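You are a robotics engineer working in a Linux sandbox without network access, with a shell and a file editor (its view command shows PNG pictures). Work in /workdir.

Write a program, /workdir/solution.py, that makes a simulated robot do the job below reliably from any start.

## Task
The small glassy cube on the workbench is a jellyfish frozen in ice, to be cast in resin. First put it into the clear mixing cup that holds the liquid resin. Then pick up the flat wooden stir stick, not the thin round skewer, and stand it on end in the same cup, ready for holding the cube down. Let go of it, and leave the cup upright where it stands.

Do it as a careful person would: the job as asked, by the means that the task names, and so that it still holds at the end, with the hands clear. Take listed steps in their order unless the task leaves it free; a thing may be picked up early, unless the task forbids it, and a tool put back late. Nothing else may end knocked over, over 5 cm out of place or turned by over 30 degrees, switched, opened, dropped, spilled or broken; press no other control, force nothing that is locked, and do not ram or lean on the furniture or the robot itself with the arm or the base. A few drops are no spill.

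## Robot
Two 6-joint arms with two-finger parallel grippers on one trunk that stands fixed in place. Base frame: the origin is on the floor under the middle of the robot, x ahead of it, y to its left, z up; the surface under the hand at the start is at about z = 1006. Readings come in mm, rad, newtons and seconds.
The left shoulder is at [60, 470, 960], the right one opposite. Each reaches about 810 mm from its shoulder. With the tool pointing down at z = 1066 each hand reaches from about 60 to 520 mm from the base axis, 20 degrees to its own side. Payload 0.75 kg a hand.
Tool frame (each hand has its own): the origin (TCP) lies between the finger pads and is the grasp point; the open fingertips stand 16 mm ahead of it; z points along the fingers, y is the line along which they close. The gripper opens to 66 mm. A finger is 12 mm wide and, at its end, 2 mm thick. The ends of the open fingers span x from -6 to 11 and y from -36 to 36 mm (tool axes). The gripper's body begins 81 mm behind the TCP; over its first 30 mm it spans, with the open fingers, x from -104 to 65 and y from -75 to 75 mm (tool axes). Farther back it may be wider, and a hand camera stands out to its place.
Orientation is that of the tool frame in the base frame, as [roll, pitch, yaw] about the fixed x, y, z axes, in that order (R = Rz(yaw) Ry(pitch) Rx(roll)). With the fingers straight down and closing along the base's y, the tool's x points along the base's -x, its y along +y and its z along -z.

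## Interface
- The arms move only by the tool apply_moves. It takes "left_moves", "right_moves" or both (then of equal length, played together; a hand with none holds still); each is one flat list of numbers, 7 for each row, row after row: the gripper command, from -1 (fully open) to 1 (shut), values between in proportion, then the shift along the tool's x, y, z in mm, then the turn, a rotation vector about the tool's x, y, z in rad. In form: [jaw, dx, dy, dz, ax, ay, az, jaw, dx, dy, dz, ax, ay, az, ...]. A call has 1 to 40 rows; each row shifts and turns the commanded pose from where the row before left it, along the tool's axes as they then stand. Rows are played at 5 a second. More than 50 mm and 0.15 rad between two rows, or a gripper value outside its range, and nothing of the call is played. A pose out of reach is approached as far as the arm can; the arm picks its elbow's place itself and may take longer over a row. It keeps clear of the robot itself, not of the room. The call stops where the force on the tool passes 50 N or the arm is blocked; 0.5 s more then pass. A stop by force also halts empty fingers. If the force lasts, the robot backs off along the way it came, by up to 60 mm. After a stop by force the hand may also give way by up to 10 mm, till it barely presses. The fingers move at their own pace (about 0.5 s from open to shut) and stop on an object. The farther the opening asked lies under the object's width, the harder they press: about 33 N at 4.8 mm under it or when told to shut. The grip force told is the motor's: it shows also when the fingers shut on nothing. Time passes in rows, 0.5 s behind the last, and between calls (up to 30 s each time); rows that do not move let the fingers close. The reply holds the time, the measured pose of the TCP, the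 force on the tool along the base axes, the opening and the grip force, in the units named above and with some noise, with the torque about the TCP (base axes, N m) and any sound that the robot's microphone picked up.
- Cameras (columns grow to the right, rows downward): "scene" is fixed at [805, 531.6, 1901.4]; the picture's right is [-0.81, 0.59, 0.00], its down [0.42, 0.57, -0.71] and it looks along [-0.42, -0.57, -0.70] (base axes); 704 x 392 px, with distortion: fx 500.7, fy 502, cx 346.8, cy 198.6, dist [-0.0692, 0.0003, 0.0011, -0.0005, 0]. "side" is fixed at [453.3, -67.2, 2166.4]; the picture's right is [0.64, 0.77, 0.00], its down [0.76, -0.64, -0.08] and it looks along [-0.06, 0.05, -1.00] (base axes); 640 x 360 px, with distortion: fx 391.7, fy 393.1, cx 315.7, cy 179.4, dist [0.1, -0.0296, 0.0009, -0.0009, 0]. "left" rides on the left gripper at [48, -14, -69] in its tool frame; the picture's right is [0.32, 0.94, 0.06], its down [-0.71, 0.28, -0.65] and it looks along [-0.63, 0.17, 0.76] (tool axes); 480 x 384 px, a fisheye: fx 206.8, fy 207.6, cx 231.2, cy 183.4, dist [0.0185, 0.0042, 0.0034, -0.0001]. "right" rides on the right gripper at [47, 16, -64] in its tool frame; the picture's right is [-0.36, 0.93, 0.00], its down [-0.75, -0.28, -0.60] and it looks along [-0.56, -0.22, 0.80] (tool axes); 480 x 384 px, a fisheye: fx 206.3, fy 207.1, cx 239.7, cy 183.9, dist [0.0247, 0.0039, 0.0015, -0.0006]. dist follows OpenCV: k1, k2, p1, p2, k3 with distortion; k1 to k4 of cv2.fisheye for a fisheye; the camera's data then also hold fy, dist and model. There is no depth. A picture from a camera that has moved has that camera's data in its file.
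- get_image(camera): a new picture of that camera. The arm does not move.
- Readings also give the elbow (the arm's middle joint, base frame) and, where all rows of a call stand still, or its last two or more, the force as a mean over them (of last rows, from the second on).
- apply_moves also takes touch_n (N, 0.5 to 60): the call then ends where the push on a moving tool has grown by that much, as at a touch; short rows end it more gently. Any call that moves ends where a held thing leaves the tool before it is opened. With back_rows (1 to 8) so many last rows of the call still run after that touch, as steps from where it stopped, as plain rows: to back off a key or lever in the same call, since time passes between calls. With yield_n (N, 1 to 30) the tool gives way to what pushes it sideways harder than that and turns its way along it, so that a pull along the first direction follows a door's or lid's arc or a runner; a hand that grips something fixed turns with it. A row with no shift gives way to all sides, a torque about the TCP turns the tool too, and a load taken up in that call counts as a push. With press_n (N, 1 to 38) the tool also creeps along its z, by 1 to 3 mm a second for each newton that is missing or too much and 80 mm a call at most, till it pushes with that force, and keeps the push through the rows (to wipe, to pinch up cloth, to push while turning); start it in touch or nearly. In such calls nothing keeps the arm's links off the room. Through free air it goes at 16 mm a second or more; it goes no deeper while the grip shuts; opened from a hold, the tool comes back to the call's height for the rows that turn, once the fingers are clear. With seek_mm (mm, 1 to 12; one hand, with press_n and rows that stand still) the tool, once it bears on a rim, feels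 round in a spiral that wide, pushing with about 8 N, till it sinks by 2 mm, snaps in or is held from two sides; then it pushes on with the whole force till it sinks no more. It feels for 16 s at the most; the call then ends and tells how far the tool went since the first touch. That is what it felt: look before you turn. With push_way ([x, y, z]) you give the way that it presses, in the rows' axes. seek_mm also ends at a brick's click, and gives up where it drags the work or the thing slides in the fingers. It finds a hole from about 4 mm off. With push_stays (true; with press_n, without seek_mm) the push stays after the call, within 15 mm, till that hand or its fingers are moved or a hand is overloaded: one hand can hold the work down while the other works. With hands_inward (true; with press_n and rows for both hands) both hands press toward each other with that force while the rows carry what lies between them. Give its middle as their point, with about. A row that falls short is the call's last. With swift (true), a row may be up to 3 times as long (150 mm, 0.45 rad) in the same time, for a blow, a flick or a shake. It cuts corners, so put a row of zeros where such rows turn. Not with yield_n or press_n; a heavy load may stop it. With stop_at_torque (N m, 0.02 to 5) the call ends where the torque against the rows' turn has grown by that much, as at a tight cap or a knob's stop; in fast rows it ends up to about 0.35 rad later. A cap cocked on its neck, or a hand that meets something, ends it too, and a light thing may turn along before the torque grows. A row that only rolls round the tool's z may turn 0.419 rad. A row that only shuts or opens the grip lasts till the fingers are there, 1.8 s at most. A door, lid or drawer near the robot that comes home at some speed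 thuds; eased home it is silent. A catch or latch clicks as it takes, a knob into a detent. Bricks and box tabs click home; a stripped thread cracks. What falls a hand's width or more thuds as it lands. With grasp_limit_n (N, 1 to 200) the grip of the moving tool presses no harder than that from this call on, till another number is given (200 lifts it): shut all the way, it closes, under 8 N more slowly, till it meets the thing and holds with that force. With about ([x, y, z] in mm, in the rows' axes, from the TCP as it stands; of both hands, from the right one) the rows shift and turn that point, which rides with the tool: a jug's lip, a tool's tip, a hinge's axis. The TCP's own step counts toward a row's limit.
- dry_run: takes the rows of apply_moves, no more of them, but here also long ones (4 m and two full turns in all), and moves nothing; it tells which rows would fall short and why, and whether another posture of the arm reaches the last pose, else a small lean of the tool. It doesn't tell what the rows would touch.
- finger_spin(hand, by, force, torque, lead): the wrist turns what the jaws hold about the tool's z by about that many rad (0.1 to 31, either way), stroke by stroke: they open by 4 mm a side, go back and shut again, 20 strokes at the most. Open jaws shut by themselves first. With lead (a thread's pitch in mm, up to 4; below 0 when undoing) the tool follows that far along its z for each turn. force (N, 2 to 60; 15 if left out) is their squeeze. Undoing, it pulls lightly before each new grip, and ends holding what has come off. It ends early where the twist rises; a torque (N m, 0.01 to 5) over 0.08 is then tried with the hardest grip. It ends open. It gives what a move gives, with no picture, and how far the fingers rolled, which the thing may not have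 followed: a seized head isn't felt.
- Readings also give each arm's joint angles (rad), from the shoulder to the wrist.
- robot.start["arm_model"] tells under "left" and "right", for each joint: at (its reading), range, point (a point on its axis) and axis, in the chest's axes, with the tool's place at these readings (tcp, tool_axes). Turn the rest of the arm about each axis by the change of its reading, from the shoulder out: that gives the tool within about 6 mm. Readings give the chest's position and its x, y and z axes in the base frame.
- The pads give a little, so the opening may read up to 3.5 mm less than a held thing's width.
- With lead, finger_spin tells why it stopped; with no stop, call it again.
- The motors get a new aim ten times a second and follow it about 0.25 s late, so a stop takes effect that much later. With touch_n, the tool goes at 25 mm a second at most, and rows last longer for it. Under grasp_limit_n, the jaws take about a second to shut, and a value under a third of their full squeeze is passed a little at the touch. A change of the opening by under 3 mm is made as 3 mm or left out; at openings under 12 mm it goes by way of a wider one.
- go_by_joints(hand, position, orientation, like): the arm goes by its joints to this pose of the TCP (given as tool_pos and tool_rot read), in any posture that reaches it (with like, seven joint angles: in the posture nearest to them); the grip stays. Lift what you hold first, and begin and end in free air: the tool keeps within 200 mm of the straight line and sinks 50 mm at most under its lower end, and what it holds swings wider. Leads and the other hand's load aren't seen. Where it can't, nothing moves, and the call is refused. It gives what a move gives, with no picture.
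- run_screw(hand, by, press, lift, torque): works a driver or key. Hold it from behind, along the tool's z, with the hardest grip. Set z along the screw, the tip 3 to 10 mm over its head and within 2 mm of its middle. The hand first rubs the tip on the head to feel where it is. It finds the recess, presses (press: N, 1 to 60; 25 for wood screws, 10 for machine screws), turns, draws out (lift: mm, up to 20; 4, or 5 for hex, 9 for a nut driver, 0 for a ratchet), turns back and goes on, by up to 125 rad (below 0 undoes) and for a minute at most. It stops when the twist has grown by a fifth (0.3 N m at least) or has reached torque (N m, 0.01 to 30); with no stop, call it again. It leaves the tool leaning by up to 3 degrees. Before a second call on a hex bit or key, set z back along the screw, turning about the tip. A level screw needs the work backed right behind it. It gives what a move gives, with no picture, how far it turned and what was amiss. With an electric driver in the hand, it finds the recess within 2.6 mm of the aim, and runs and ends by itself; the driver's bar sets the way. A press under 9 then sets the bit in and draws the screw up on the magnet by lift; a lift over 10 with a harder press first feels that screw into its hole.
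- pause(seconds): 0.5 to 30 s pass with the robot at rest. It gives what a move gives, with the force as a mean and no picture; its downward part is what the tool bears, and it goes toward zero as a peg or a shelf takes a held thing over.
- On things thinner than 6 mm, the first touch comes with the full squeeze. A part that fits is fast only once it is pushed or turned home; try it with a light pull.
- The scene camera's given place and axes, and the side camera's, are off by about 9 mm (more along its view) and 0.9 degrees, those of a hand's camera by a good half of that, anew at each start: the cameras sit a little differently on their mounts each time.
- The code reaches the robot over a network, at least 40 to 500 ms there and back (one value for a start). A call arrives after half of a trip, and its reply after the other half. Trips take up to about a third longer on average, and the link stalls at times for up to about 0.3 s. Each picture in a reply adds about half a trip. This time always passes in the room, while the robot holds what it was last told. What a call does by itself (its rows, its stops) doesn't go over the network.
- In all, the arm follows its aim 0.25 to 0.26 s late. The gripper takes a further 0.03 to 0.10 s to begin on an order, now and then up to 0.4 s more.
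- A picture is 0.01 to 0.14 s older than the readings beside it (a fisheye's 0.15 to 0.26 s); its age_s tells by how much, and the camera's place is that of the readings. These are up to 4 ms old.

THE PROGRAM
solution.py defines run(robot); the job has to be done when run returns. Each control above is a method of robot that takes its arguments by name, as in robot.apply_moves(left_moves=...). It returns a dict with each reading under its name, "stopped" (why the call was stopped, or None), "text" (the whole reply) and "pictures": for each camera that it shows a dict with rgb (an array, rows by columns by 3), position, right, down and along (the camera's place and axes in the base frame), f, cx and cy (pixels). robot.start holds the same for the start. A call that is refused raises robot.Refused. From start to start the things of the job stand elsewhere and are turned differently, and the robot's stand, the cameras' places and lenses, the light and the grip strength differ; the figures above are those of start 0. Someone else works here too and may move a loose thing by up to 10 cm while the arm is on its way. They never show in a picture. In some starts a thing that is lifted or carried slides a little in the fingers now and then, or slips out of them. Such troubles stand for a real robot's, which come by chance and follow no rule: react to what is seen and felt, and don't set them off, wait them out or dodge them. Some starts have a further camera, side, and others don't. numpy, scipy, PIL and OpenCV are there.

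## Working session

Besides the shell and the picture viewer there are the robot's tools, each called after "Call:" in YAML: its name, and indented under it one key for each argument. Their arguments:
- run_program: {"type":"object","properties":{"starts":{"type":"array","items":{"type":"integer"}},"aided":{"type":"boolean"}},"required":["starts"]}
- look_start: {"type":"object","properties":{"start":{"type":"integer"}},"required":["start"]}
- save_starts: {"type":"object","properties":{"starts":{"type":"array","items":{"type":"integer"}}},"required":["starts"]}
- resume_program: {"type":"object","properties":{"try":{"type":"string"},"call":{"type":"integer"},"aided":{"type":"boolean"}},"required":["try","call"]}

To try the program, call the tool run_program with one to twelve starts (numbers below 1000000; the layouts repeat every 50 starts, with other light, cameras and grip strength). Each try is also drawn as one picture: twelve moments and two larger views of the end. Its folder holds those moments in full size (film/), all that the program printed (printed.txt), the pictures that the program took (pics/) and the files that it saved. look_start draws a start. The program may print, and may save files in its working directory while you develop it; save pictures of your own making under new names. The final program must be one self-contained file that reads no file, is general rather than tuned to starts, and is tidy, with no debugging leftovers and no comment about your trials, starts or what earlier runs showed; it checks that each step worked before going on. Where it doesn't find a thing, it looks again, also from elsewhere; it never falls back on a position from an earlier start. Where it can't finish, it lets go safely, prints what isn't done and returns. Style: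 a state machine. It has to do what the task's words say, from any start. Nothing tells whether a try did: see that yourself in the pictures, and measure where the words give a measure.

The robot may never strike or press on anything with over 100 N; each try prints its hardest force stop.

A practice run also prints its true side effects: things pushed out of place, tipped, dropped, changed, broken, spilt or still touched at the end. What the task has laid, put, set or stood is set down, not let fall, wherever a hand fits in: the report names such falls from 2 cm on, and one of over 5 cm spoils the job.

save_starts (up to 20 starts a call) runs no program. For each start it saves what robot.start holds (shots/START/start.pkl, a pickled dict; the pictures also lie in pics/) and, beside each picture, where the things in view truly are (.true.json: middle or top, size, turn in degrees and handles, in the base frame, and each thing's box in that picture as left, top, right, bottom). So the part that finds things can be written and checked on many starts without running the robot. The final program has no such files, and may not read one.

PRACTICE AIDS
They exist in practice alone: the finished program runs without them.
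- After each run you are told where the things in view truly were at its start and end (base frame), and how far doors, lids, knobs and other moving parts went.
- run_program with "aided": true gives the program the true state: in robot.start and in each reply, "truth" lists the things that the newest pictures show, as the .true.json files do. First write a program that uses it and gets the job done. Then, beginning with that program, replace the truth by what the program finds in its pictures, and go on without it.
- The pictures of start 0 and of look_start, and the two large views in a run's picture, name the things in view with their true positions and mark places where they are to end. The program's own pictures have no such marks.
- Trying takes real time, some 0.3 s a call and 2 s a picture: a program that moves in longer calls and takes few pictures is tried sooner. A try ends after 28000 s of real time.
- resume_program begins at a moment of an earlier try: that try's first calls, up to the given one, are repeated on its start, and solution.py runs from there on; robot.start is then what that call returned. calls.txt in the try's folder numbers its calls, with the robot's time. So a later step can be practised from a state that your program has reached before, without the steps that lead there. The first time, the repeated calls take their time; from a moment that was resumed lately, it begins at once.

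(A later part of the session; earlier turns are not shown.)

Call:
run_program:
  starts: [250,253,254,256,257,260,263,265,270,274,275,278]
  aided: true

```text
start 250: the program ran to its end; ended at 298 s after 205 calls; force stops 0; side effects: none; picture: runs/030_start250/film.png
truly, at the start (base frame, mm): jellyfish ice cube middle [408.0, 140.0, 1026.0], turned -10.0 degrees; mixing cup middle [580.0, 105.0, 1072.0], turned 33.0 degrees; stir stick middle [590.0, -217.0, 1008.0], turned -98.0 degrees; kitchen scale tare button middle [597.0, 448.0, 1026.0], slid to -0.0 (shut 0.0, open 2.0); sanding block middle [622.0, -528.0, 1021.0], turned -129.0 degrees; stick tin middle [536.0, -208.0, 1063.0], turned -116.0 degrees; measuring beaker middle [566.0, 717.0, 1043.0], turned -79.0 degrees; sanding block middle [649.0, -367.0, 1021.0], turned -60.0 degrees; ice cube mould middle [630.0, 642.0, 1033.0], turned -59.0 degrees; kitchen scale middle [703.0, 452.0, 1015.0], turned -120.0 degrees
truly, at the end (base frame, mm): mixing cup middle [580.0, 105.0, 1072.0], turned 33.0 degrees; stir stick middle [557.0, 84.0, 1108.0], turned -139.0 degrees; stick tin middle [536.0, -208.0, 1063.0], turned -116.0 degrees; kitchen scale tare button middle [597.0, 448.0, 1026.0], slid to -0.0 (shut 0.0, open 2.0)
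truly, parts that move: kitchen scale tare button slides from 0 (shut) to 2 (open) mm: -0 at the start, -0 to -0 on the way, -0 at the end
INJECTED drop ['stick', 'lift', -1, 0.9088840838736714] 98
LIFT failed: the stick is not in the fingers
Done: put the cube into the cup
Done: stand the stir stick in the cup

start 253: the program ran to its end; ended at 270 s after 203 calls; force stops 0; side effects: none; picture: runs/030_start253/film.png
truly, at the start (base frame, mm): jellyfish ice cube middle [550.0, 49.0, 1006.0], turned 40.0 degrees; mixing cup middle [491.0, -140.0, 1051.0], turned -99.0 degrees; stir stick middle [475.0, -298.0, 988.0], turned -97.0 degrees; stick tin middle [424.0, -297.0, 1043.0], turned -90.0 degrees; sanding block middle [498.0, -446.0, 1001.0], turned -97.0 degrees; sanding block middle [480.0, -609.0, 1001.0], turned -88.0 degrees; hard felt polishing block middle [562.0, -557.0, 1003.0], turned -71.0 degrees; tongs middle [618.0, -358.0, 1001.0], turned -58.0 degrees; bamboo skewer middle [616.0, -245.0, 988.0], turned -23.0 degrees
truly, at the end (base frame, mm): jellyfish ice cube middle [501.0, -147.0, 1063.0], turned 29.0 degrees; mixing cup middle [491.0, -140.0, 1051.0], turned -99.0 degrees; stir stick middle [457.0, -131.0, 1090.0], turned 162.0 degrees; stick tin middle [416.0, -296.0, 1043.0], turned -89.0 degrees; sanding block middle [498.0, -446.0, 1001.0], turned -97.0 degrees; sanding block middle [480.0, -609.0, 1001.0], turned -88.0 degrees; tongs middle [618.0, -358.0, 1001.0], turned -58.0 degrees
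truly, parts that move: kitchen scale tare button slides from 0 (shut) to 2 (open) mm: -0 at the start, -0 to -0 on the way, -0 at the end
INJECTED drop ['stick', 'lift', -1, 0.04702775831499839] 95
LIFT failed: the stick is not in the fingers
Done: put the cube into the cup
Done: stand the stir stick in the cup

start 254: the program ran to its end; ended at 286 s after 194 calls; force stops 0; side effects: none; picture: runs/030_start254/film.png
truly, at the start (base frame, mm): jellyfish ice cube middle [348.0, 191.0, 893.0], turned 43.0 degrees; mixing cup middle [457.0, 103.0, 939.0], turned -100.0 degrees; stir stick middle [450.0, -95.0, 875.0], turned -107.0 degrees; sanding block middle [447.0, -439.0, 886.0], turned -55.0 degrees; hard felt polishing block middle [546.0, -395.0, 888.0], turned -86.0 degrees; vent valve middle [550.0, -722.0, 1025.0], turned to 0.0 degrees (shut 0.0, open 90.0); stick tin middle [382.0, -87.0, 931.0], turned -92.0 degrees; sanding block middle [510.0, -235.0, 886.0], turned -58.0 degrees; vacuum chamber lid middle [676.0, -625.0, 1035.0], turned to -0.0 degrees (shut 0.0, open 105.0)
truly, at the end (base frame, mm): jellyfish ice cube middle [467.0, 101.0, 949.0], turned -1.0 degrees; mixing cup middle [457.0, 103.0, 939.0], turned -100.0 degrees; stir stick middle [426.0, 98.0, 977.0], turned -129.0 degrees; sanding block middle [447.0, -439.0, 886.0], turned -55.0 degrees; stick tin middle [382.0, -87.0, 931.0], turned -92.0 degrees; sanding block middle [510.0, -235.0, 886.0], turned -58.0 degrees; hard felt polishing block middle [546.0, -395.0, 888.0], turned -86.0 degrees
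truly, parts that move: vent valve turns from 0 (shut) to 90 (open) degrees: 0 at the start, 0 to 0 on the way, 0 at the end; vacuum chamber lid turns from 0 (shut) to 105 (open) degrees: -0 at the start, -0 to -0 on the way, -0 at the end
INJECTED drop ['stick', 'lift', -1, 0.0817799838274137] 95
LIFT failed: the stick is not in the fingers
Done: put the cube into the cup
Done: stand the stir stick in the cup

start 256: the program ran to its end; ended at 228 s after 160 calls; force stops 0; side effects: stir stick was dropped, not set down; picture: runs/030_start256/film.png
truly, at the start (base frame, mm): jellyfish ice cube middle [376.0, -123.0, 1036.0], turned 129.0 degrees; mixing cup middle [628.0, -209.0, 1083.0], turned 84.0 degrees; stir stick middle [456.0, -433.0, 1018.0], turned -98.0 degrees; stick tin middle [401.0, -413.0, 1074.0], turned -80.0 degrees; sanding block middle [536.0, -626.0, 1031.0], turned -113.0 degrees; sanding block middle [427.0, -746.0, 1031.0], turned -127.0 degrees; bamboo skewer middle [614.0, -350.0, 1018.0], turned -3.0 degrees; tongs middle [647.0, -515.0, 1031.0], turned 0.0 degrees; hard felt polishing block middle [610.0, -703.0, 1033.0], turned -123.0 degrees
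truly, at the end (base frame, mm): jellyfish ice cube middle [635.0, -206.0, 1090.0], turned 111.0 degrees; mixing cup middle [628.0, -209.0, 1083.0], turned 84.0 degrees; stir stick middle [475.0, -246.0, 1028.0], turned 14.0 degrees; stick tin middle [401.0, -413.0, 1074.0], turned -80.0 degrees; bamboo skewer middle [614.0, -350.0, 1018.0], turned -3.0 degrees
truly, parts that move: kitchen scale tare button slides from 0 (shut) to 2 (open) mm: -0 at the start, -0 to -0 on the way, -0 at the end
INJECTED drop ['stick', 'carry', -1, 0.06465384190313372] 103
CARRY failed: the stick is not in the fingers
The stick is nowhere to be seen.
Done: put the cube into the cup
Not done: stand the stir stick in the cup

start 257: the program ran to its end; ended at 205 s after 168 calls; force stops 0; side effects: stir stick on the floor; picture: runs/030_start257/film.png
truly, at the start (base frame, mm): jellyfish ice cube middle [378.0, 176.0, 1000.0], turned 122.0 degrees; mixing cup middle [441.0, -11.0, 1046.0], turned -88.0 degrees; stir stick middle [466.0, -204.0, 982.0], turned -86.0 degrees; sanding block middle [494.0, -431.0, 994.0], turned -126.0 degrees; kitchen scale tare button middle [548.0, 471.0, 1000.0], slid to -0.0 (shut 0.0, open 2.0); stick tin middle [402.0, -211.0, 1038.0], turned -107.0 degrees; sanding block middle [551.0, -546.0, 994.0], turned -36.0 degrees; kitchen scale middle [641.0, 524.0, 989.0], turned -93.0 degrees; tongs middle [604.0, -236.0, 996.0], turned -53.0 degrees; hard felt polishing block middle [693.0, -452.0, 997.0], turned -119.0 degrees; ice cube mould middle [613.0, 724.0, 1006.0], turned -97.0 degrees; spare mixing cup middle [700.0, 349.0, 1049.0], turned -12.0 degrees; blue dye bottle cap middle [640.0, 191.0, 1093.0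], turned -71.0 degrees
truly, at the end (base frame, mm): jellyfish ice cube middle [437.0, -13.0, 1053.0], turned -32.0 degrees; mixing cup middle [441.0, -11.0, 1046.0], turned -88.0 degrees; stir stick middle [366.0, -110.0, -7.0], turned 10.0 degrees; stick tin middle [402.0, -211.0, 1038.0], turned -107.0 degrees; sanding block middle [494.0, -431.0, 994.0], turned -126.0 degrees; kitchen scale tare button middle [548.0, 471.0, 1000.0], slid to -0.0 (shut 0.0, open 2.0); blue dye bottle cap middle [640.0, 191.0, 1093.0], turned -71.0 degrees; sanding block middle [551.0, -546.0, 994.0], turned -36.0 degrees
truly, parts that move: kitchen scale tare button slides from 0 (shut) to 2 (open) mm: -0 at the start, -0 to -0 on the way, -0 at the end; resin pump slides from 0 (shut) to 32 (open) mm: -0 at the start, -0 to -0 on the way, -0 at the end; vacuum chamber lid turns from 0 (shut) to 105 (open) degrees: -0 at the start, -0 to -0 on the way, -0 at the end; vent valve turns from 0 (shut) to 90 (open) degrees: 0 at the start, 0 to 0 on the way, 0 at the end; pump valve turns from 0 (shut) to 90 (open) degrees: 0 at the start, 0 to 0 on the way, 0 at the end
INJECTED drop ['stick', 'carry', -1, 0.9950115484763371] 102
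CARRY failed: the stick is not in the fingers
The stick is nowhere to be seen.
Done: put the cube into the cup
Not done: stand the stir stick in the cup

start 260: the program ran to its end; ended at 629 s after 479 calls; force stops 0; side effects: none; picture: runs/030_start260/film.png
truly, at the start (base frame, mm): jellyfish ice cube middle [421.0, 173.0, 932.0], turned -122.0 degrees; mixing cup middle [437.0, -1.0, 978.0], turned -71.0 degrees; stir stick middle [451.0, -190.0, 914.0], turned -101.0 degrees; sanding block middle [480.0, -374.0, 926.0], turned -45.0 degrees; sanding block middle [552.0, -481.0, 926.0], turned -48.0 degrees; stick tin middle [383.0, -189.0, 970.0], turned -53.0 degrees; kitchen scale tare button middle [613.0, 526.0, 932.0], slid to -0.0 (shut 0.0, open 2.0); hard felt polishing block middle [641.0, -408.0, 928.0], turned -147.0 degrees; spare mixing cup middle [681.0, 348.0, 976.0], turned -27.0 degrees
truly, at the end (base frame, mm): jellyfish ice cube middle [448.0, 8.0, 987.0], turned 38.0 degrees; mixing cup middle [437.0, -1.0, 978.0], turned -71.0 degrees; stir stick middle [414.0, -21.0, 1015.0], turned -96.0 degrees; stick tin middle [383.0, -189.0, 970.0], turned -53.0 degrees; sanding block middle [480.0, -374.0, 926.0], turned -45.0 degrees; sanding block middle [552.0, -481.0, 926.0], turned -48.0 degrees
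truly, parts that move: kitchen scale tare button slides from 0 (shut) to 2 (open) mm: -0 at the start, -0 to -0 on the way, -0 at the end
INJECTED drop ['cube', 'carry', -1, 0.5040347999257794] 42
CARRY failed: the cube is not in the fingers
Done: put the cube into the cup
Done: stand the stir stick in the cup

start 263: the program ran to its end; ended at 224 s after 178 calls; force stops 0; side effects: none; picture: runs/030_start263/film.png
truly, at the start (base frame, mm): jellyfish ice cube middle [388.0, 229.0, 898.0], turned -148.0 degrees; mixing cup middle [623.0, 85.0, 945.0], turned -43.0 degrees; stir stick middle [500.0, -130.0, 880.0], turned -93.0 degrees; sanding block middle [537.0, -430.0, 891.0], turned -97.0 degrees; stick tin middle [440.0, -146.0, 936.0], turned -62.0 degrees; sanding block middle [615.0, -303.0, 891.0], turned -123.0 degrees
truly, at the end (base frame, mm): jellyfish ice cube middle [635.0, 93.0, 954.0], turned -148.0 degrees; mixing cup middle [623.0, 85.0, 945.0], turned -43.0 degrees; stir stick middle [596.0, 70.0, 981.0], turned -108.0 degrees; stick tin middle [440.0, -146.0, 936.0], turned -62.0 degrees; sanding block middle [537.0, -430.0, 891.0], turned -97.0 degrees; blue dye bottle cap middle [645.0, 328.0, 970.0], turned -105.0 degrees
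truly, parts that move: kitchen scale tare button slides from 0 (shut) to 2 (open) mm: -0 at the start, -0 to -0 on the way, -0 at the end
INJECTED drop ['stick', 'lift', -1, 0.3623316843915624] 101
Done: put the cube into the cup
Done: stand the stir stick in the cup

start 265: the program ran to its end; ended at 419 s after 312 calls; force stops 0; side effects: stir stick is still touched; picture: runs/030_start265/film.png
truly, at the start (base frame, mm): jellyfish ice cube middle [432.0, 138.0, 834.0], turned 144.0 degrees; mixing cup middle [368.0, -76.0, 877.0], turned -87.0 degrees; stir stick middle [372.0, -267.0, 818.0], turned -110.0 degrees; stick tin middle [320.0, -247.0, 869.0], turned -88.0 degrees; bamboo skewer middle [515.0, -184.0, 817.0], turned -6.0 degrees; kitchen scale tare button middle [520.0, 418.0, 834.0], slid to -0.0 (shut 0.0, open 2.0); tongs middle [531.0, -269.0, 831.0], turned 13.0 degrees; sanding block middle [424.0, -395.0, 828.0], turned -140.0 degrees
truly, at the end (base frame, mm): jellyfish ice cube middle [370.0, -80.0, 892.0], turned 119.0 degrees; mixing cup middle [368.0, -76.0, 877.0], turned -87.0 degrees; stir stick middle [224.0, -161.0, 828.0], turned -151.0 degrees; stick tin middle [320.0, -247.0, 869.0], turned -88.0 degrees; sanding block middle [424.0, -395.0, 828.0], turned -140.0 degrees; kitchen scale tare button middle [520.0, 418.0, 834.0], slid to -0.0 (shut 0.0, open 2.0); sanding block middle [417.0, -565.0, 828.0], turned -87.0 degrees; tongs middle [531.0, -269.0, 831.0], turned 13.0 degrees
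truly, parts that move: kitchen scale tare button slides from 0 (shut) to 2 (open) mm: -0 at the start, -0 to -0 on the way, -0 at the end
INJECTED drop ['stick', 'carry', -1, 0.7063500305076417] 110
CARRY failed: the stick is not in the fingers
GRIP failed: the right hand does not feel the bench where it should be
GRIP failed: the right hand does not feel the bench where it should be
APPROACH failed: the stick or the cup is no longer where it was
APPROACH failed: the stick or the cup is no longer where it was
APPROACH failed: the stick or the cup is no longer where it was
GRIP failed: the right hand does not feel the bench where it should be
GRIP failed: the right hand does not feel the bench where it should be
Done: put the cube into the cup
Not done: stand the stir stick in the cup

start 270: the program ran to its end; ended at 536 s after 544 calls; force stops 0; side effects: none; picture: runs/030_start270/film.png
truly, at the start (base frame, mm): jellyfish ice cube middle [306.0, 9.0, 905.0], turned -165.0 degrees; mixing cup middle [445.0, -34.0, 947.0], turned -72.0 degrees; stir stick middle [442.0, -203.0, 889.0], turned -89.0 degrees; stick tin middle [382.0, -206.0, 939.0], turned -91.0 degrees; kitchen scale tare button middle [534.0, 401.0, 905.0], slid to -0.0 (shut 0.0, open 2.0); sanding block middle [477.0, -361.0, 900.0], turned -77.0 degrees; bamboo skewer middle [564.0, -138.0, 889.0], turned 29.0 degrees; kitchen scale middle [618.0, 449.0, 896.0], turned -93.0 degrees; ice cube mould middle [618.0, 611.0, 914.0], turned -111.0 degrees; sanding block middle [460.0, -511.0, 900.0], turned -63.0 degrees
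truly, at the end (base frame, mm): jellyfish ice cube middle [455.0, -24.0, 964.0], turned -141.0 degrees; mixing cup middle [445.0, -34.0, 947.0], turned -72.0 degrees; stir stick middle [423.0, -49.0, 980.0], turned 178.0 degrees; stick tin middle [382.0, -206.0, 939.0], turned -91.0 degrees; sanding block middle [477.0, -361.0, 900.0], turned -77.0 degrees; sanding block middle [460.0, -511.0, 900.0], turned -63.0 degrees; kitchen scale tare button middle [534.0, 401.0, 905.0], slid to -0.0 (shut 0.0, open 2.0); blue dye bottle cap middle [607.0, 145.0, 989.0], turned -84.0 degrees
truly, parts that move: kitchen scale tare button slides from 0 (shut) to 2 (open) mm: -0 at the start, -0 to -0 on the way, -0 at the end
INJECTED drop ['stick', 'lift', -1, 0.5055755465351512] 97
Done: put the cube into the cup
Done: stand the stir stick in the cup

start 274: the program ran to its end; ended at 218 s after 172 calls; force stops 0; side effects: jellyfish ice on the floor; picture: runs/030_start274/film.png
truly, at the start (base frame, mm): jellyfish ice cube middle [401.0, 171.0, 935.0], turned -114.0 degrees; mixing cup middle [395.0, -97.0, 981.0], turned -99.0 degrees; stir stick middle [403.0, -273.0, 917.0], turned -94.0 degrees; sanding block middle [421.0, -423.0, 928.0], turned -111.0 degrees; stick tin middle [342.0, -292.0, 973.0], turned -110.0 degrees; sanding block middle [450.0, -598.0, 928.0], turned -125.0 degrees; hard felt polishing block middle [531.0, -490.0, 930.0], turned -129.0 degrees; kitchen scale tare button middle [536.0, 392.0, 935.0], slid to -0.0 (shut 0.0, open 2.0); tongs middle [560.0, -367.0, 930.0], turned -49.0 degrees; kitchen scale middle [622.0, 455.0, 924.0], turned -86.0 degrees; ice cube mould middle [588.0, 670.0, 940.0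], turned -18.0 degrees; bamboo skewer middle [541.0, -186.0, 917.0], turned 12.0 degrees; measuring beaker middle [560.0, 759.0, 948.0], turned -66.0 degrees
truly, at the end (base frame, mm): jellyfish ice cube middle [129.0, -855.0, 32.0], turned 87.0 degrees; mixing cup middle [397.0, -95.0, 981.0], turned -100.0 degrees; stir stick middle [378.0, -105.0, 1018.0], turned -151.0 degrees; stick tin middle [342.0, -292.0, 973.0], turned -110.0 degrees; sanding block middle [421.0, -423.0, 928.0], turned -111.0 degrees; kitchen scale tare button middle [536.0, 392.0, 935.0], slid to -0.0 (shut 0.0, open 2.0); tongs middle [560.0, -367.0, 930.0], turned -49.0 degrees; hard felt polishing block middle [531.0, -490.0, 930.0], turned -129.0 degrees; sanding block middle [450.0, -598.0, 928.0], turned -125.0 degrees; bamboo skewer middle [541.0, -186.0, 917.0], turned 12.0 degrees
truly, parts that move: kitchen scale tare button slides from 0 (shut) to 2 (open) mm: -0 at the start, -0 to -0 on the way, -0 at the end
INJECTED drop ['cube', 'carry', -1, 0.2226665632262521] 45
CARRY failed: the cube is not in the fingers
Done: put the cube into the cup
Done: stand the stir stick in the cup

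start 275: the program ran to its end; ended at 233 s after 202 calls; force stops 0; side effects: none; picture: runs/030_start275/film.png
truly, at the start (base frame, mm): jellyfish ice cube middle [342.0, 50.0, 826.0], turned 21.0 degrees; mixing cup middle [541.0, -33.0, 868.0], turned 178.0 degrees; stir stick middle [438.0, -207.0, 810.0], turned -98.0 degrees; stick tin middle [386.0, -208.0, 860.0], turned -93.0 degrees; blue dye bottle cap middle [563.0, 147.0, 893.0], turned -104.0 degrees; sanding block middle [437.0, -388.0, 820.0], turned -108.0 degrees; blue dye bottle middle [563.0, 147.0, 853.0], turned -104.0 degrees; tongs middle [572.0, -215.0, 822.0], turned -60.0 degrees; bamboo skewer middle [562.0, -138.0, 809.0], turned 12.0 degrees
truly, at the end (base frame, mm): jellyfish ice cube middle [553.0, -29.0, 885.0], turned -160.0 degrees; mixing cup middle [541.0, -34.0, 868.0], turned 178.0 degrees; stir stick middle [517.0, -47.0, 900.0], turned 170.0 degrees; stick tin middle [383.0, -208.0, 860.0], turned -93.0 degrees; sanding block middle [437.0, -388.0, 820.0], turned -108.0 degrees; sanding block middle [472.0, -506.0, 820.0], turned -100.0 degrees; blue dye bottle cap middle [563.0, 147.0, 893.0], turned -104.0 degrees; hard felt polishing block middle [555.0, -481.0, 821.0], turned -65.0 degrees; kitchen scale tare button middle [593.0, 368.0, 826.0], slid to -0.0 (shut 0.0, open 2.0)
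truly, parts that move: kitchen scale tare button slides from 0 (shut) to 2 (open) mm: -0 at the start, -0 to -0 on the way, -0 at the end; vacuum chamber lid turns from 0 (shut) to 105 (open) degrees: -0 at the start, -0 to -0 on the way, -0 at the end; curing box drawer slides from 0 (shut) to 118 (open) mm: 0 at the start, 0 to 0 on the way, 0 at the end
INJECTED drop ['cube', 'carry', -1, 0.8464217002234923] 42
CARRY failed: the cube is not in the fingers
Done: put the cube into the cup
Done: stand the stir stick in the cup

start 278: the program ran to its end; ended at 216 s after 178 calls; force stops 0; side effects: none; picture: runs/030_start278/film.png
truly, at the start (base frame, mm): jellyfish ice cube middle [616.0, 198.0, 904.0], turned -55.0 degrees; mixing cup middle [681.0, 106.0, 950.0], turned 87.0 degrees; stir stick middle [621.0, -147.0, 886.0], turned -100.0 degrees; sanding block middle [610.0, -367.0, 897.0], turned -147.0 degrees; sanding block middle [656.0, -490.0, 897.0], turned -140.0 degrees
truly, at the end (base frame, mm): jellyfish ice cube middle [693.0, 115.0, 960.0], turned -54.0 degrees; mixing cup middle [681.0, 106.0, 950.0], turned 87.0 degrees; stir stick middle [657.0, 88.0, 986.0], turned -142.0 degrees
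truly, parts that move: kitchen scale tare button slides from 0 (shut) to 2 (open) mm: -0 at the start, -0 to -0 on the way, -0 at the end
INJECTED drop ['stick', 'lift', -1, 0.9631693548264799] 102
Done: put the cube into the cup
Done: stand the stir stick in the cup
```

```bash
cd /workdir && wc -l src/*.py && cat src/e_job.py
```

```text
   123 src/a_base.py
   197 src/b_arm.py
    38 src/c0_shapes.py
   164 src/c1_view.py
   412 src/c2_scene.py
   357 src/d_plan.py
   372 src/e_job.py
    64 src/kin0.py
   132 src/t_collect.py
    91 src/t_log.py
    27 src/t_truth.py
  1977 total
# ---------------------------------------------------------------- the state machine

class State(enum.Enum):
    SURVEY = enum.auto()
    SEARCH = enum.auto()
    CHOOSE = enum.auto()
    SWEEP = enum.auto()
    APPROACH = enum.auto()
    GRIP = enum.auto()
    LIFT = enum.auto()
    CARRY = enum.auto()
    INSERT = enum.auto()
    RETREAT = enum.auto()
    WATCH = enum.auto()
    VERIFY = enum.auto()
    SET_DOWN = enum.auto()
    RECOVER = enum.auto()
    WITHDRAW = enum.auto()
    END = enum.auto()


class Job:
    """For each state, the method of its name does one step, checks it and returns the next state."""

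    GOALS = {"cube": "put the cube into the cup", "stick": "stand the stir stick in the cup"}
    HOVER_HEIGHTS = {"cube": (85, 42), "stick": (75, 28)}
    GRIP_TOLERANCES = {"cube": (5.0, 0.15), "stick": (2.2, 0.045)}   # sideways and askew
    MOST_PLANS = 14
    MOST_FAILURES = 8
    CALM_TIME = 15.0        # s without a change, after which the cup's contents count as at rest
    LONGEST_WATCH = 480.0   # s

    def __init__(self, robot):
        self.robot = robot
        self.arms = {name: Arm(robot, name) for name in ("left", "right")}
        self.cameras = list(robot.start["pictures"])
        self.segmenter = Segmenter()
        self.scene = Scene(self.arms, self.cameras)
        self.planner = Planner(self.scene, self.arms)
        self.to_do = list(self.GOALS)
        self.arm = self.arms["right"]   # the one at work
        self.time = robot.start["t"]
        self.grasp = self.delivery = None
        self.plans = self.failures = 0

    def run(self):
        state = State.SURVEY
        while state is not State.END:
            try:
                state = getattr(self, state.name.lower())()
            except (StepFailed, self.robot.Refused) as trouble:
                print(f"{state.name} failed: {trouble}")
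                self.failures += 1
                state = State.RECOVER if self.failures < 2 * self.MOST_FAILURES else State.END
        for name, goal in self.GOALS.items():
            print("Not done:" if name in self.to_do else "Done:", goal)

    # ---- sensing

    @property
    def thing(self):
        return self.to_do[0]

    def rest(self, seconds=0.5):
        reply = self.robot.pause(seconds=seconds)
        self.time = reply["t"]
        for arm in self.arms.values():
            arm.take(reply)

    def picture(self, camera):
        return self.robot.get_image(camera=camera)["pictures"][camera]

    def cup_picture(self, camera):
        """The part of a fixed camera's picture that shows the cup, grey and smoothed."""
        picture = self.picture(camera)
        corners = transform(self.scene.pose("cup"), 1.2 * SHAPES["cup"] * self.scene.size("cup"))
        pixels = Lens(picture).project(transform(np.linalg.inv(camera_pose(picture)), corners))
        patch = cv2.getRectSubPix(np.float32(picture["rgb"].mean(2)), np.int32(np.ptp(pixels, axis=0)),
                                  pixels.mean(0))
        return cv2.GaussianBlur(patch, (0, 0), 1.0)

    def look(self, cameras, watched):
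        """Take pictures and tell which things they show. The working hand's camera has the last word."""
        self.rest()
        cameras = sorted(cameras, key=lambda name: (name in self.arms, name == self.arm.name))
        pictures = {name: self.picture(name) for name in cameras}
        views = [View(name, picture, self.segmenter.masks(picture["rgb"])) for name, picture in pictures.items()]
        return self.scene.observe(views, watched)

    def look_around(self):
        return self.look(self.cameras, USUAL_SIZE)

    def look_at(self, name):
        """Look at a thing on the bench from the working hand; if it doesn't show there, with all cameras."""
        shown = name in self.look([self.arm.name], [name, *TAPER]) or name in self.look_around()
        if not shown or self.scene.place[name] != "bench" or not self.scene.place["cup"]:
            raise StepFailed(f"the {name} or the cup is no longer where it was")

    def all_found(self):
        return self.scene.place["cup"] and self.scene.place[self.thing]

    def load(self, arm):
        return next((name for name, place in self.scene.place.items() if place == arm.name), None)

    def holding(self):
        """Whether the shut fingers stand about as far apart as their load is wide."""
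        name = self.load(self.arm)
        return name and 0.65 < self.arm.opening / self.scene.size(name)[1] < 1.35

    def check_hold(self):
        if not self.holding():
            raise StepFailed(f"the {self.thing} is not in the fingers")

    # ---- moving about

    def points(self, arm):
        """Points on the hand and on its load, in the tool frame."""
        name, hand = self.load(arm), arm.hand_points(arm.opening)
        return np.vstack([hand, self.planner.thing_points(name, self.scene.held(name))]) if name else hand

    def rise(self, arm):
        """Lift the hand and its load above everything."""
        for _ in range(8):
            if transform(arm.pose, self.points(arm))[:, 2].min() > self.planner.ceiling() - 3:
                break
            aside, above = self.planner.step_up(arm, self.points(arm))
            arm.settle(aside, 2.5, 8)
            arm.close_in(above, 16)

    def travel(self, arm, goal):
        self.rise(arm)
        arm.play(self.planner.route(arm, goal, self.points(arm)))

    def hover(self, pose, height):
        above = self.planner.within_reach(self.arm, shifted(pose, height * UP), FINGERTIP, margin=0)
        if above is None:
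            raise StepFailed(f"the way down is out of the {self.arm.name} arm's reach")
        self.arm.line(above)
        self.arm.settle(above, height / 20, height / 4)

    def lower(self, pose):
        """Bring the hand down to pose; for the flat stick, until it feels the bench."""
        if self.thing == "cube":
            self.arm.settle(pose, 2, 3)
        else:
            self.arm.touch_down(pose)

    def park(self, arm):
        lookout = self.planner.lookout(arm)
        if separation(arm.pose, lookout) > 35:
            self.travel(arm, lookout)

    def engage(self, arm):
        """Let this arm work while the other one keeps clear and watches."""
        self.park(next(other for other in self.arms.values() if other is not arm))
        self.arm = arm

    def go_above(self, pose):
        self.travel(self.arm, self.planner.raised(self.arm, pose, self.points(self.arm)))

    def inspect(self, spot):
        self.engage(min(self.arms.values(), key=lambda arm: np.linalg.norm(spot - arm.shoulder)))
        self.travel(self.arm, self.planner.viewpoint(self.arm, spot))
        self.look_around()

    def refine_grasp(self):
        """Look and plan the grasp again. Tells whether the hand can go on from where it is."""
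        self.look_at(self.thing)
        old, new = self.grasp, self.planner.choose_grasp(self.thing, like=self.grasp)
        self.grasp = new
        return new and new.arm is old.arm and separation(new.pose, old.pose) < 45

    def plan_delivery(self):
        plans = (self.planner.delivery(self.arm, self.thing, self.scene.held(self.thing), margin)
                 for margin in (0.8, 0.4, 0.0))
        self.delivery = next(filter(None, plans), None)
        return self.delivery

    # ---- the states

    def survey(self):
        """Look at the bench from both sides."""
        self.withdraw()
        self.look_around()
        return State.CHOOSE if self.all_found() else State.SEARCH

    def search(self):
        """Look closely into the cup and over the bench, part by part."""
        spots = [self.scene.pose("cup")[:3, 3]] if self.scene.place["cup"] else []
        spots += [np.array([arm.shoulder[0] + ahead, arm.shoulder[1] - arm.side * inward, self.scene.bench])
                  for arm in self.arms.values() for ahead, inward in ((300, 380), (480, 330), (550, 0), (300, 0))]
        for spot in spots:
            self.inspect(spot)
            if self.all_found():
                return State.CHOOSE
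        print(f"The {self.thing if self.scene.place['cup'] else 'cup'} is nowhere to be seen.")
        return State.WITHDRAW

    def choose(self):
        """Tick off what is seen to be in the cup, and choose a hand and a grasp for the next thing."""
        self.to_do = [name for name in self.GOALS if self.scene.place[name] != "cup"]
        self.plans += 1
        if not self.to_do or self.plans > self.MOST_PLANS or self.failures >= self.MOST_FAILURES:
            return State.WITHDRAW
        if not self.all_found():
            return State.SURVEY
        self.grasp = self.planner.choose_grasp(self.thing)
        if not self.grasp:
            self.inspect(self.scene.pose(self.thing)[:3, 3])
            self.look_at(self.thing)
            self.grasp = self.planner.choose_grasp(self.thing)
        if not self.grasp and self.thing == "cube":
            raise StepFailed("no hand reaches the cube")
        return State.APPROACH if self.grasp else State.SWEEP

    def sweep(self):
        """Swing an end of the stick into reach with the fingertips."""
        arm, first, last = self.planner.stick_sweep()
        planned, stroke = self.scene.pose("stick"), (last - first)[:3, 3]
        self.engage(arm)
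        arm.open_to(7)
        self.go_above(first)
        for height in (30, 0):
            self.look_at("stick")
            if separation(planned, self.scene.pose("stick")) > 20:
                return State.CHOOSE
            start = self.scene.pose("stick") @ np.linalg.solve(planned, first)
            if height:
                self.hover(start, height)
        arm.touch_down(start)
        arm.nudge(stroke, 5)
        arm.nudge(40 * UP - 0.2 * stroke)
        self.rise(arm)
        self.look_at("stick")
        return State.CHOOSE

    def approach(self):
        """Come down over the thing in stages, correcting the grasp by a look at each."""
        self.engage(self.grasp.arm)
        self.go_above(self.grasp.pose)
        self.arm.open_to(self.grasp.opening)
        for height in self.HOVER_HEIGHTS[self.thing]:
            if not self.refine_grasp():
                return State.CHOOSE
            self.hover(self.grasp.pose, height)
        return State.GRIP if self.refine_grasp() else State.CHOOSE

    def grip(self):
        """Put the fingers round the thing, see that it lies squarely between them, and shut them."""
        arm, (sideways, askew) = self.arm, self.GRIP_TOLERANCES[self.thing]
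        for _ in range(3):
            arm.settle(shifted(self.grasp.pose, self.HOVER_HEIGHTS[self.thing][-1] * UP), sideways / 2, 14)
            self.lower(self.grasp.pose)
            if not self.refine_grasp():
                return State.CHOOSE
            miss = np.linalg.solve(self.grasp.pose, arm.pose)
            skew = np.cross(self.grasp.pose[:3, 1], arm.pose[:3, 1])[2]
            if abs(transform(miss, FINGERTIP)[1]) < sideways and abs(skew) < askew:
                break
        self.scene.grip(self.thing, arm)
        arm.shut()
        self.check_hold()
        return State.LIFT

    def lift(self):
        """Take the thing up, and see how it lies in the fingers."""
        self.arm.lift_off()
        self.rise(self.arm)
        self.check_hold()
        self.look_around()
        return State.CARRY if self.scene.place["cup"] and self.plan_delivery() else State.SET_DOWN

    def carry(self):
        """Bring the thing over the cup, looking on the way and there, as either may have shifted."""
        arm = self.arm
        self.travel(arm, self.planner.view_of_cup(arm, self.delivery.poses[0], self.points(arm)))
        for attempt in range(4):
            self.check_hold()
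            if "cup" not in self.look_around():
                raise StepFailed("the cup does not show")
            if not self.plan_delivery():
                return State.SET_DOWN
            entry = self.delivery.poses[0]
            if attempt and separation(arm.pose, entry) < 25:
                break
            self.travel(arm, entry)
            arm.settle(entry, 3, 6)
        return State.INSERT

    def insert(self):
        """Lower the thing into the cup, let go of it and back out."""
        arm, (entry, *stations) = self.arm, self.delivery.poses
        arm.settle(entry, 1.5, 6)
        for pose in stations:
            self.check_hold()
            arm.creep(pose)
        arm.settle(stations[-1], 3, 4)
        self.check_hold()
        self.scene.place[self.thing] = "cup"
        if self.thing == "cube":
            arm.open_to(arm.opening + CUBE_RELEASE + 1)
            arm.line(entry, 10)
        else:
            arm.open_to(STICK_RELEASE)
            arm.nudge(30 * UP - 45 * arm.pose[:3, 2], 10)
        return State.RETREAT

    def retreat(self):
        """Take the hand out of the way."""
        self.rise(self.arm)
        self.arm.open_to(FULL_OPENING)
        if self.thing == "cube":
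            return State.VERIFY
        self.park(self.arm)
        return State.WATCH

    def watch(self):
        """The stick leans on the floating cube and may set it bobbing: wait until both are at rest."""
        self.rest()
        cameras = [name for name in self.cameras if name not in self.arms]
        before = [self.cup_picture(camera) for camera in cameras]
        first = last_change = self.time
        while self.time < min(last_change + self.CALM_TIME, first + self.LONGEST_WATCH):
            self.rest(2.0)
            now = [self.cup_picture(camera) for camera in cameras]
            if any(map(differ, before, now)):
                last_change = self.time
            before = now
        return State.VERIFY

    def verify(self):
        """Find anew what should be in the cup, be it there or elsewhere."""
        for name in self.GOALS:
            if self.scene.place[name] == "cup":
                self.scene.place[name] = None
        self.look_around()
        return State.CHOOSE

    def set_down(self):
        """Lay the thing on the bench: for the other hand, for a better grasp, or to give up."""
        arm, name = self.arm, self.thing
        pose = self.planner.resting_pose(arm, name, self.scene.held(name))
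        if pose is None:
            pose = self.grasp.pose
        self.go_above(pose)
        self.hover(pose, 30)
        self.lower(shifted(pose, -2 * UP))
        arm.open_to(self.grasp.opening)
        self.scene.place[name] = None
        return State.SURVEY

    def recover(self):
        """After a failed step, go on with the load if it is still held; else free the hand and look anew."""
        self.rest()
        if self.holding():
            return State.LIFT if self.failures < self.MOST_FAILURES else State.SET_DOWN
        if name := self.load(self.arm):
            self.scene.lose(name)
            self.arm.open_to(self.arm.opening + 12)
        if self.to_do and self.scene.place[self.thing] == "cup":
            return State.RETREAT
        return State.SURVEY if self.to_do and self.failures < self.MOST_FAILURES else State.WITHDRAW

    def withdraw(self):
        """Take both hands clear of the work."""
        self.park(self.arm)
        self.engage(self.arm)
        return State.END


def run(robot):
    Job(robot).run()
```

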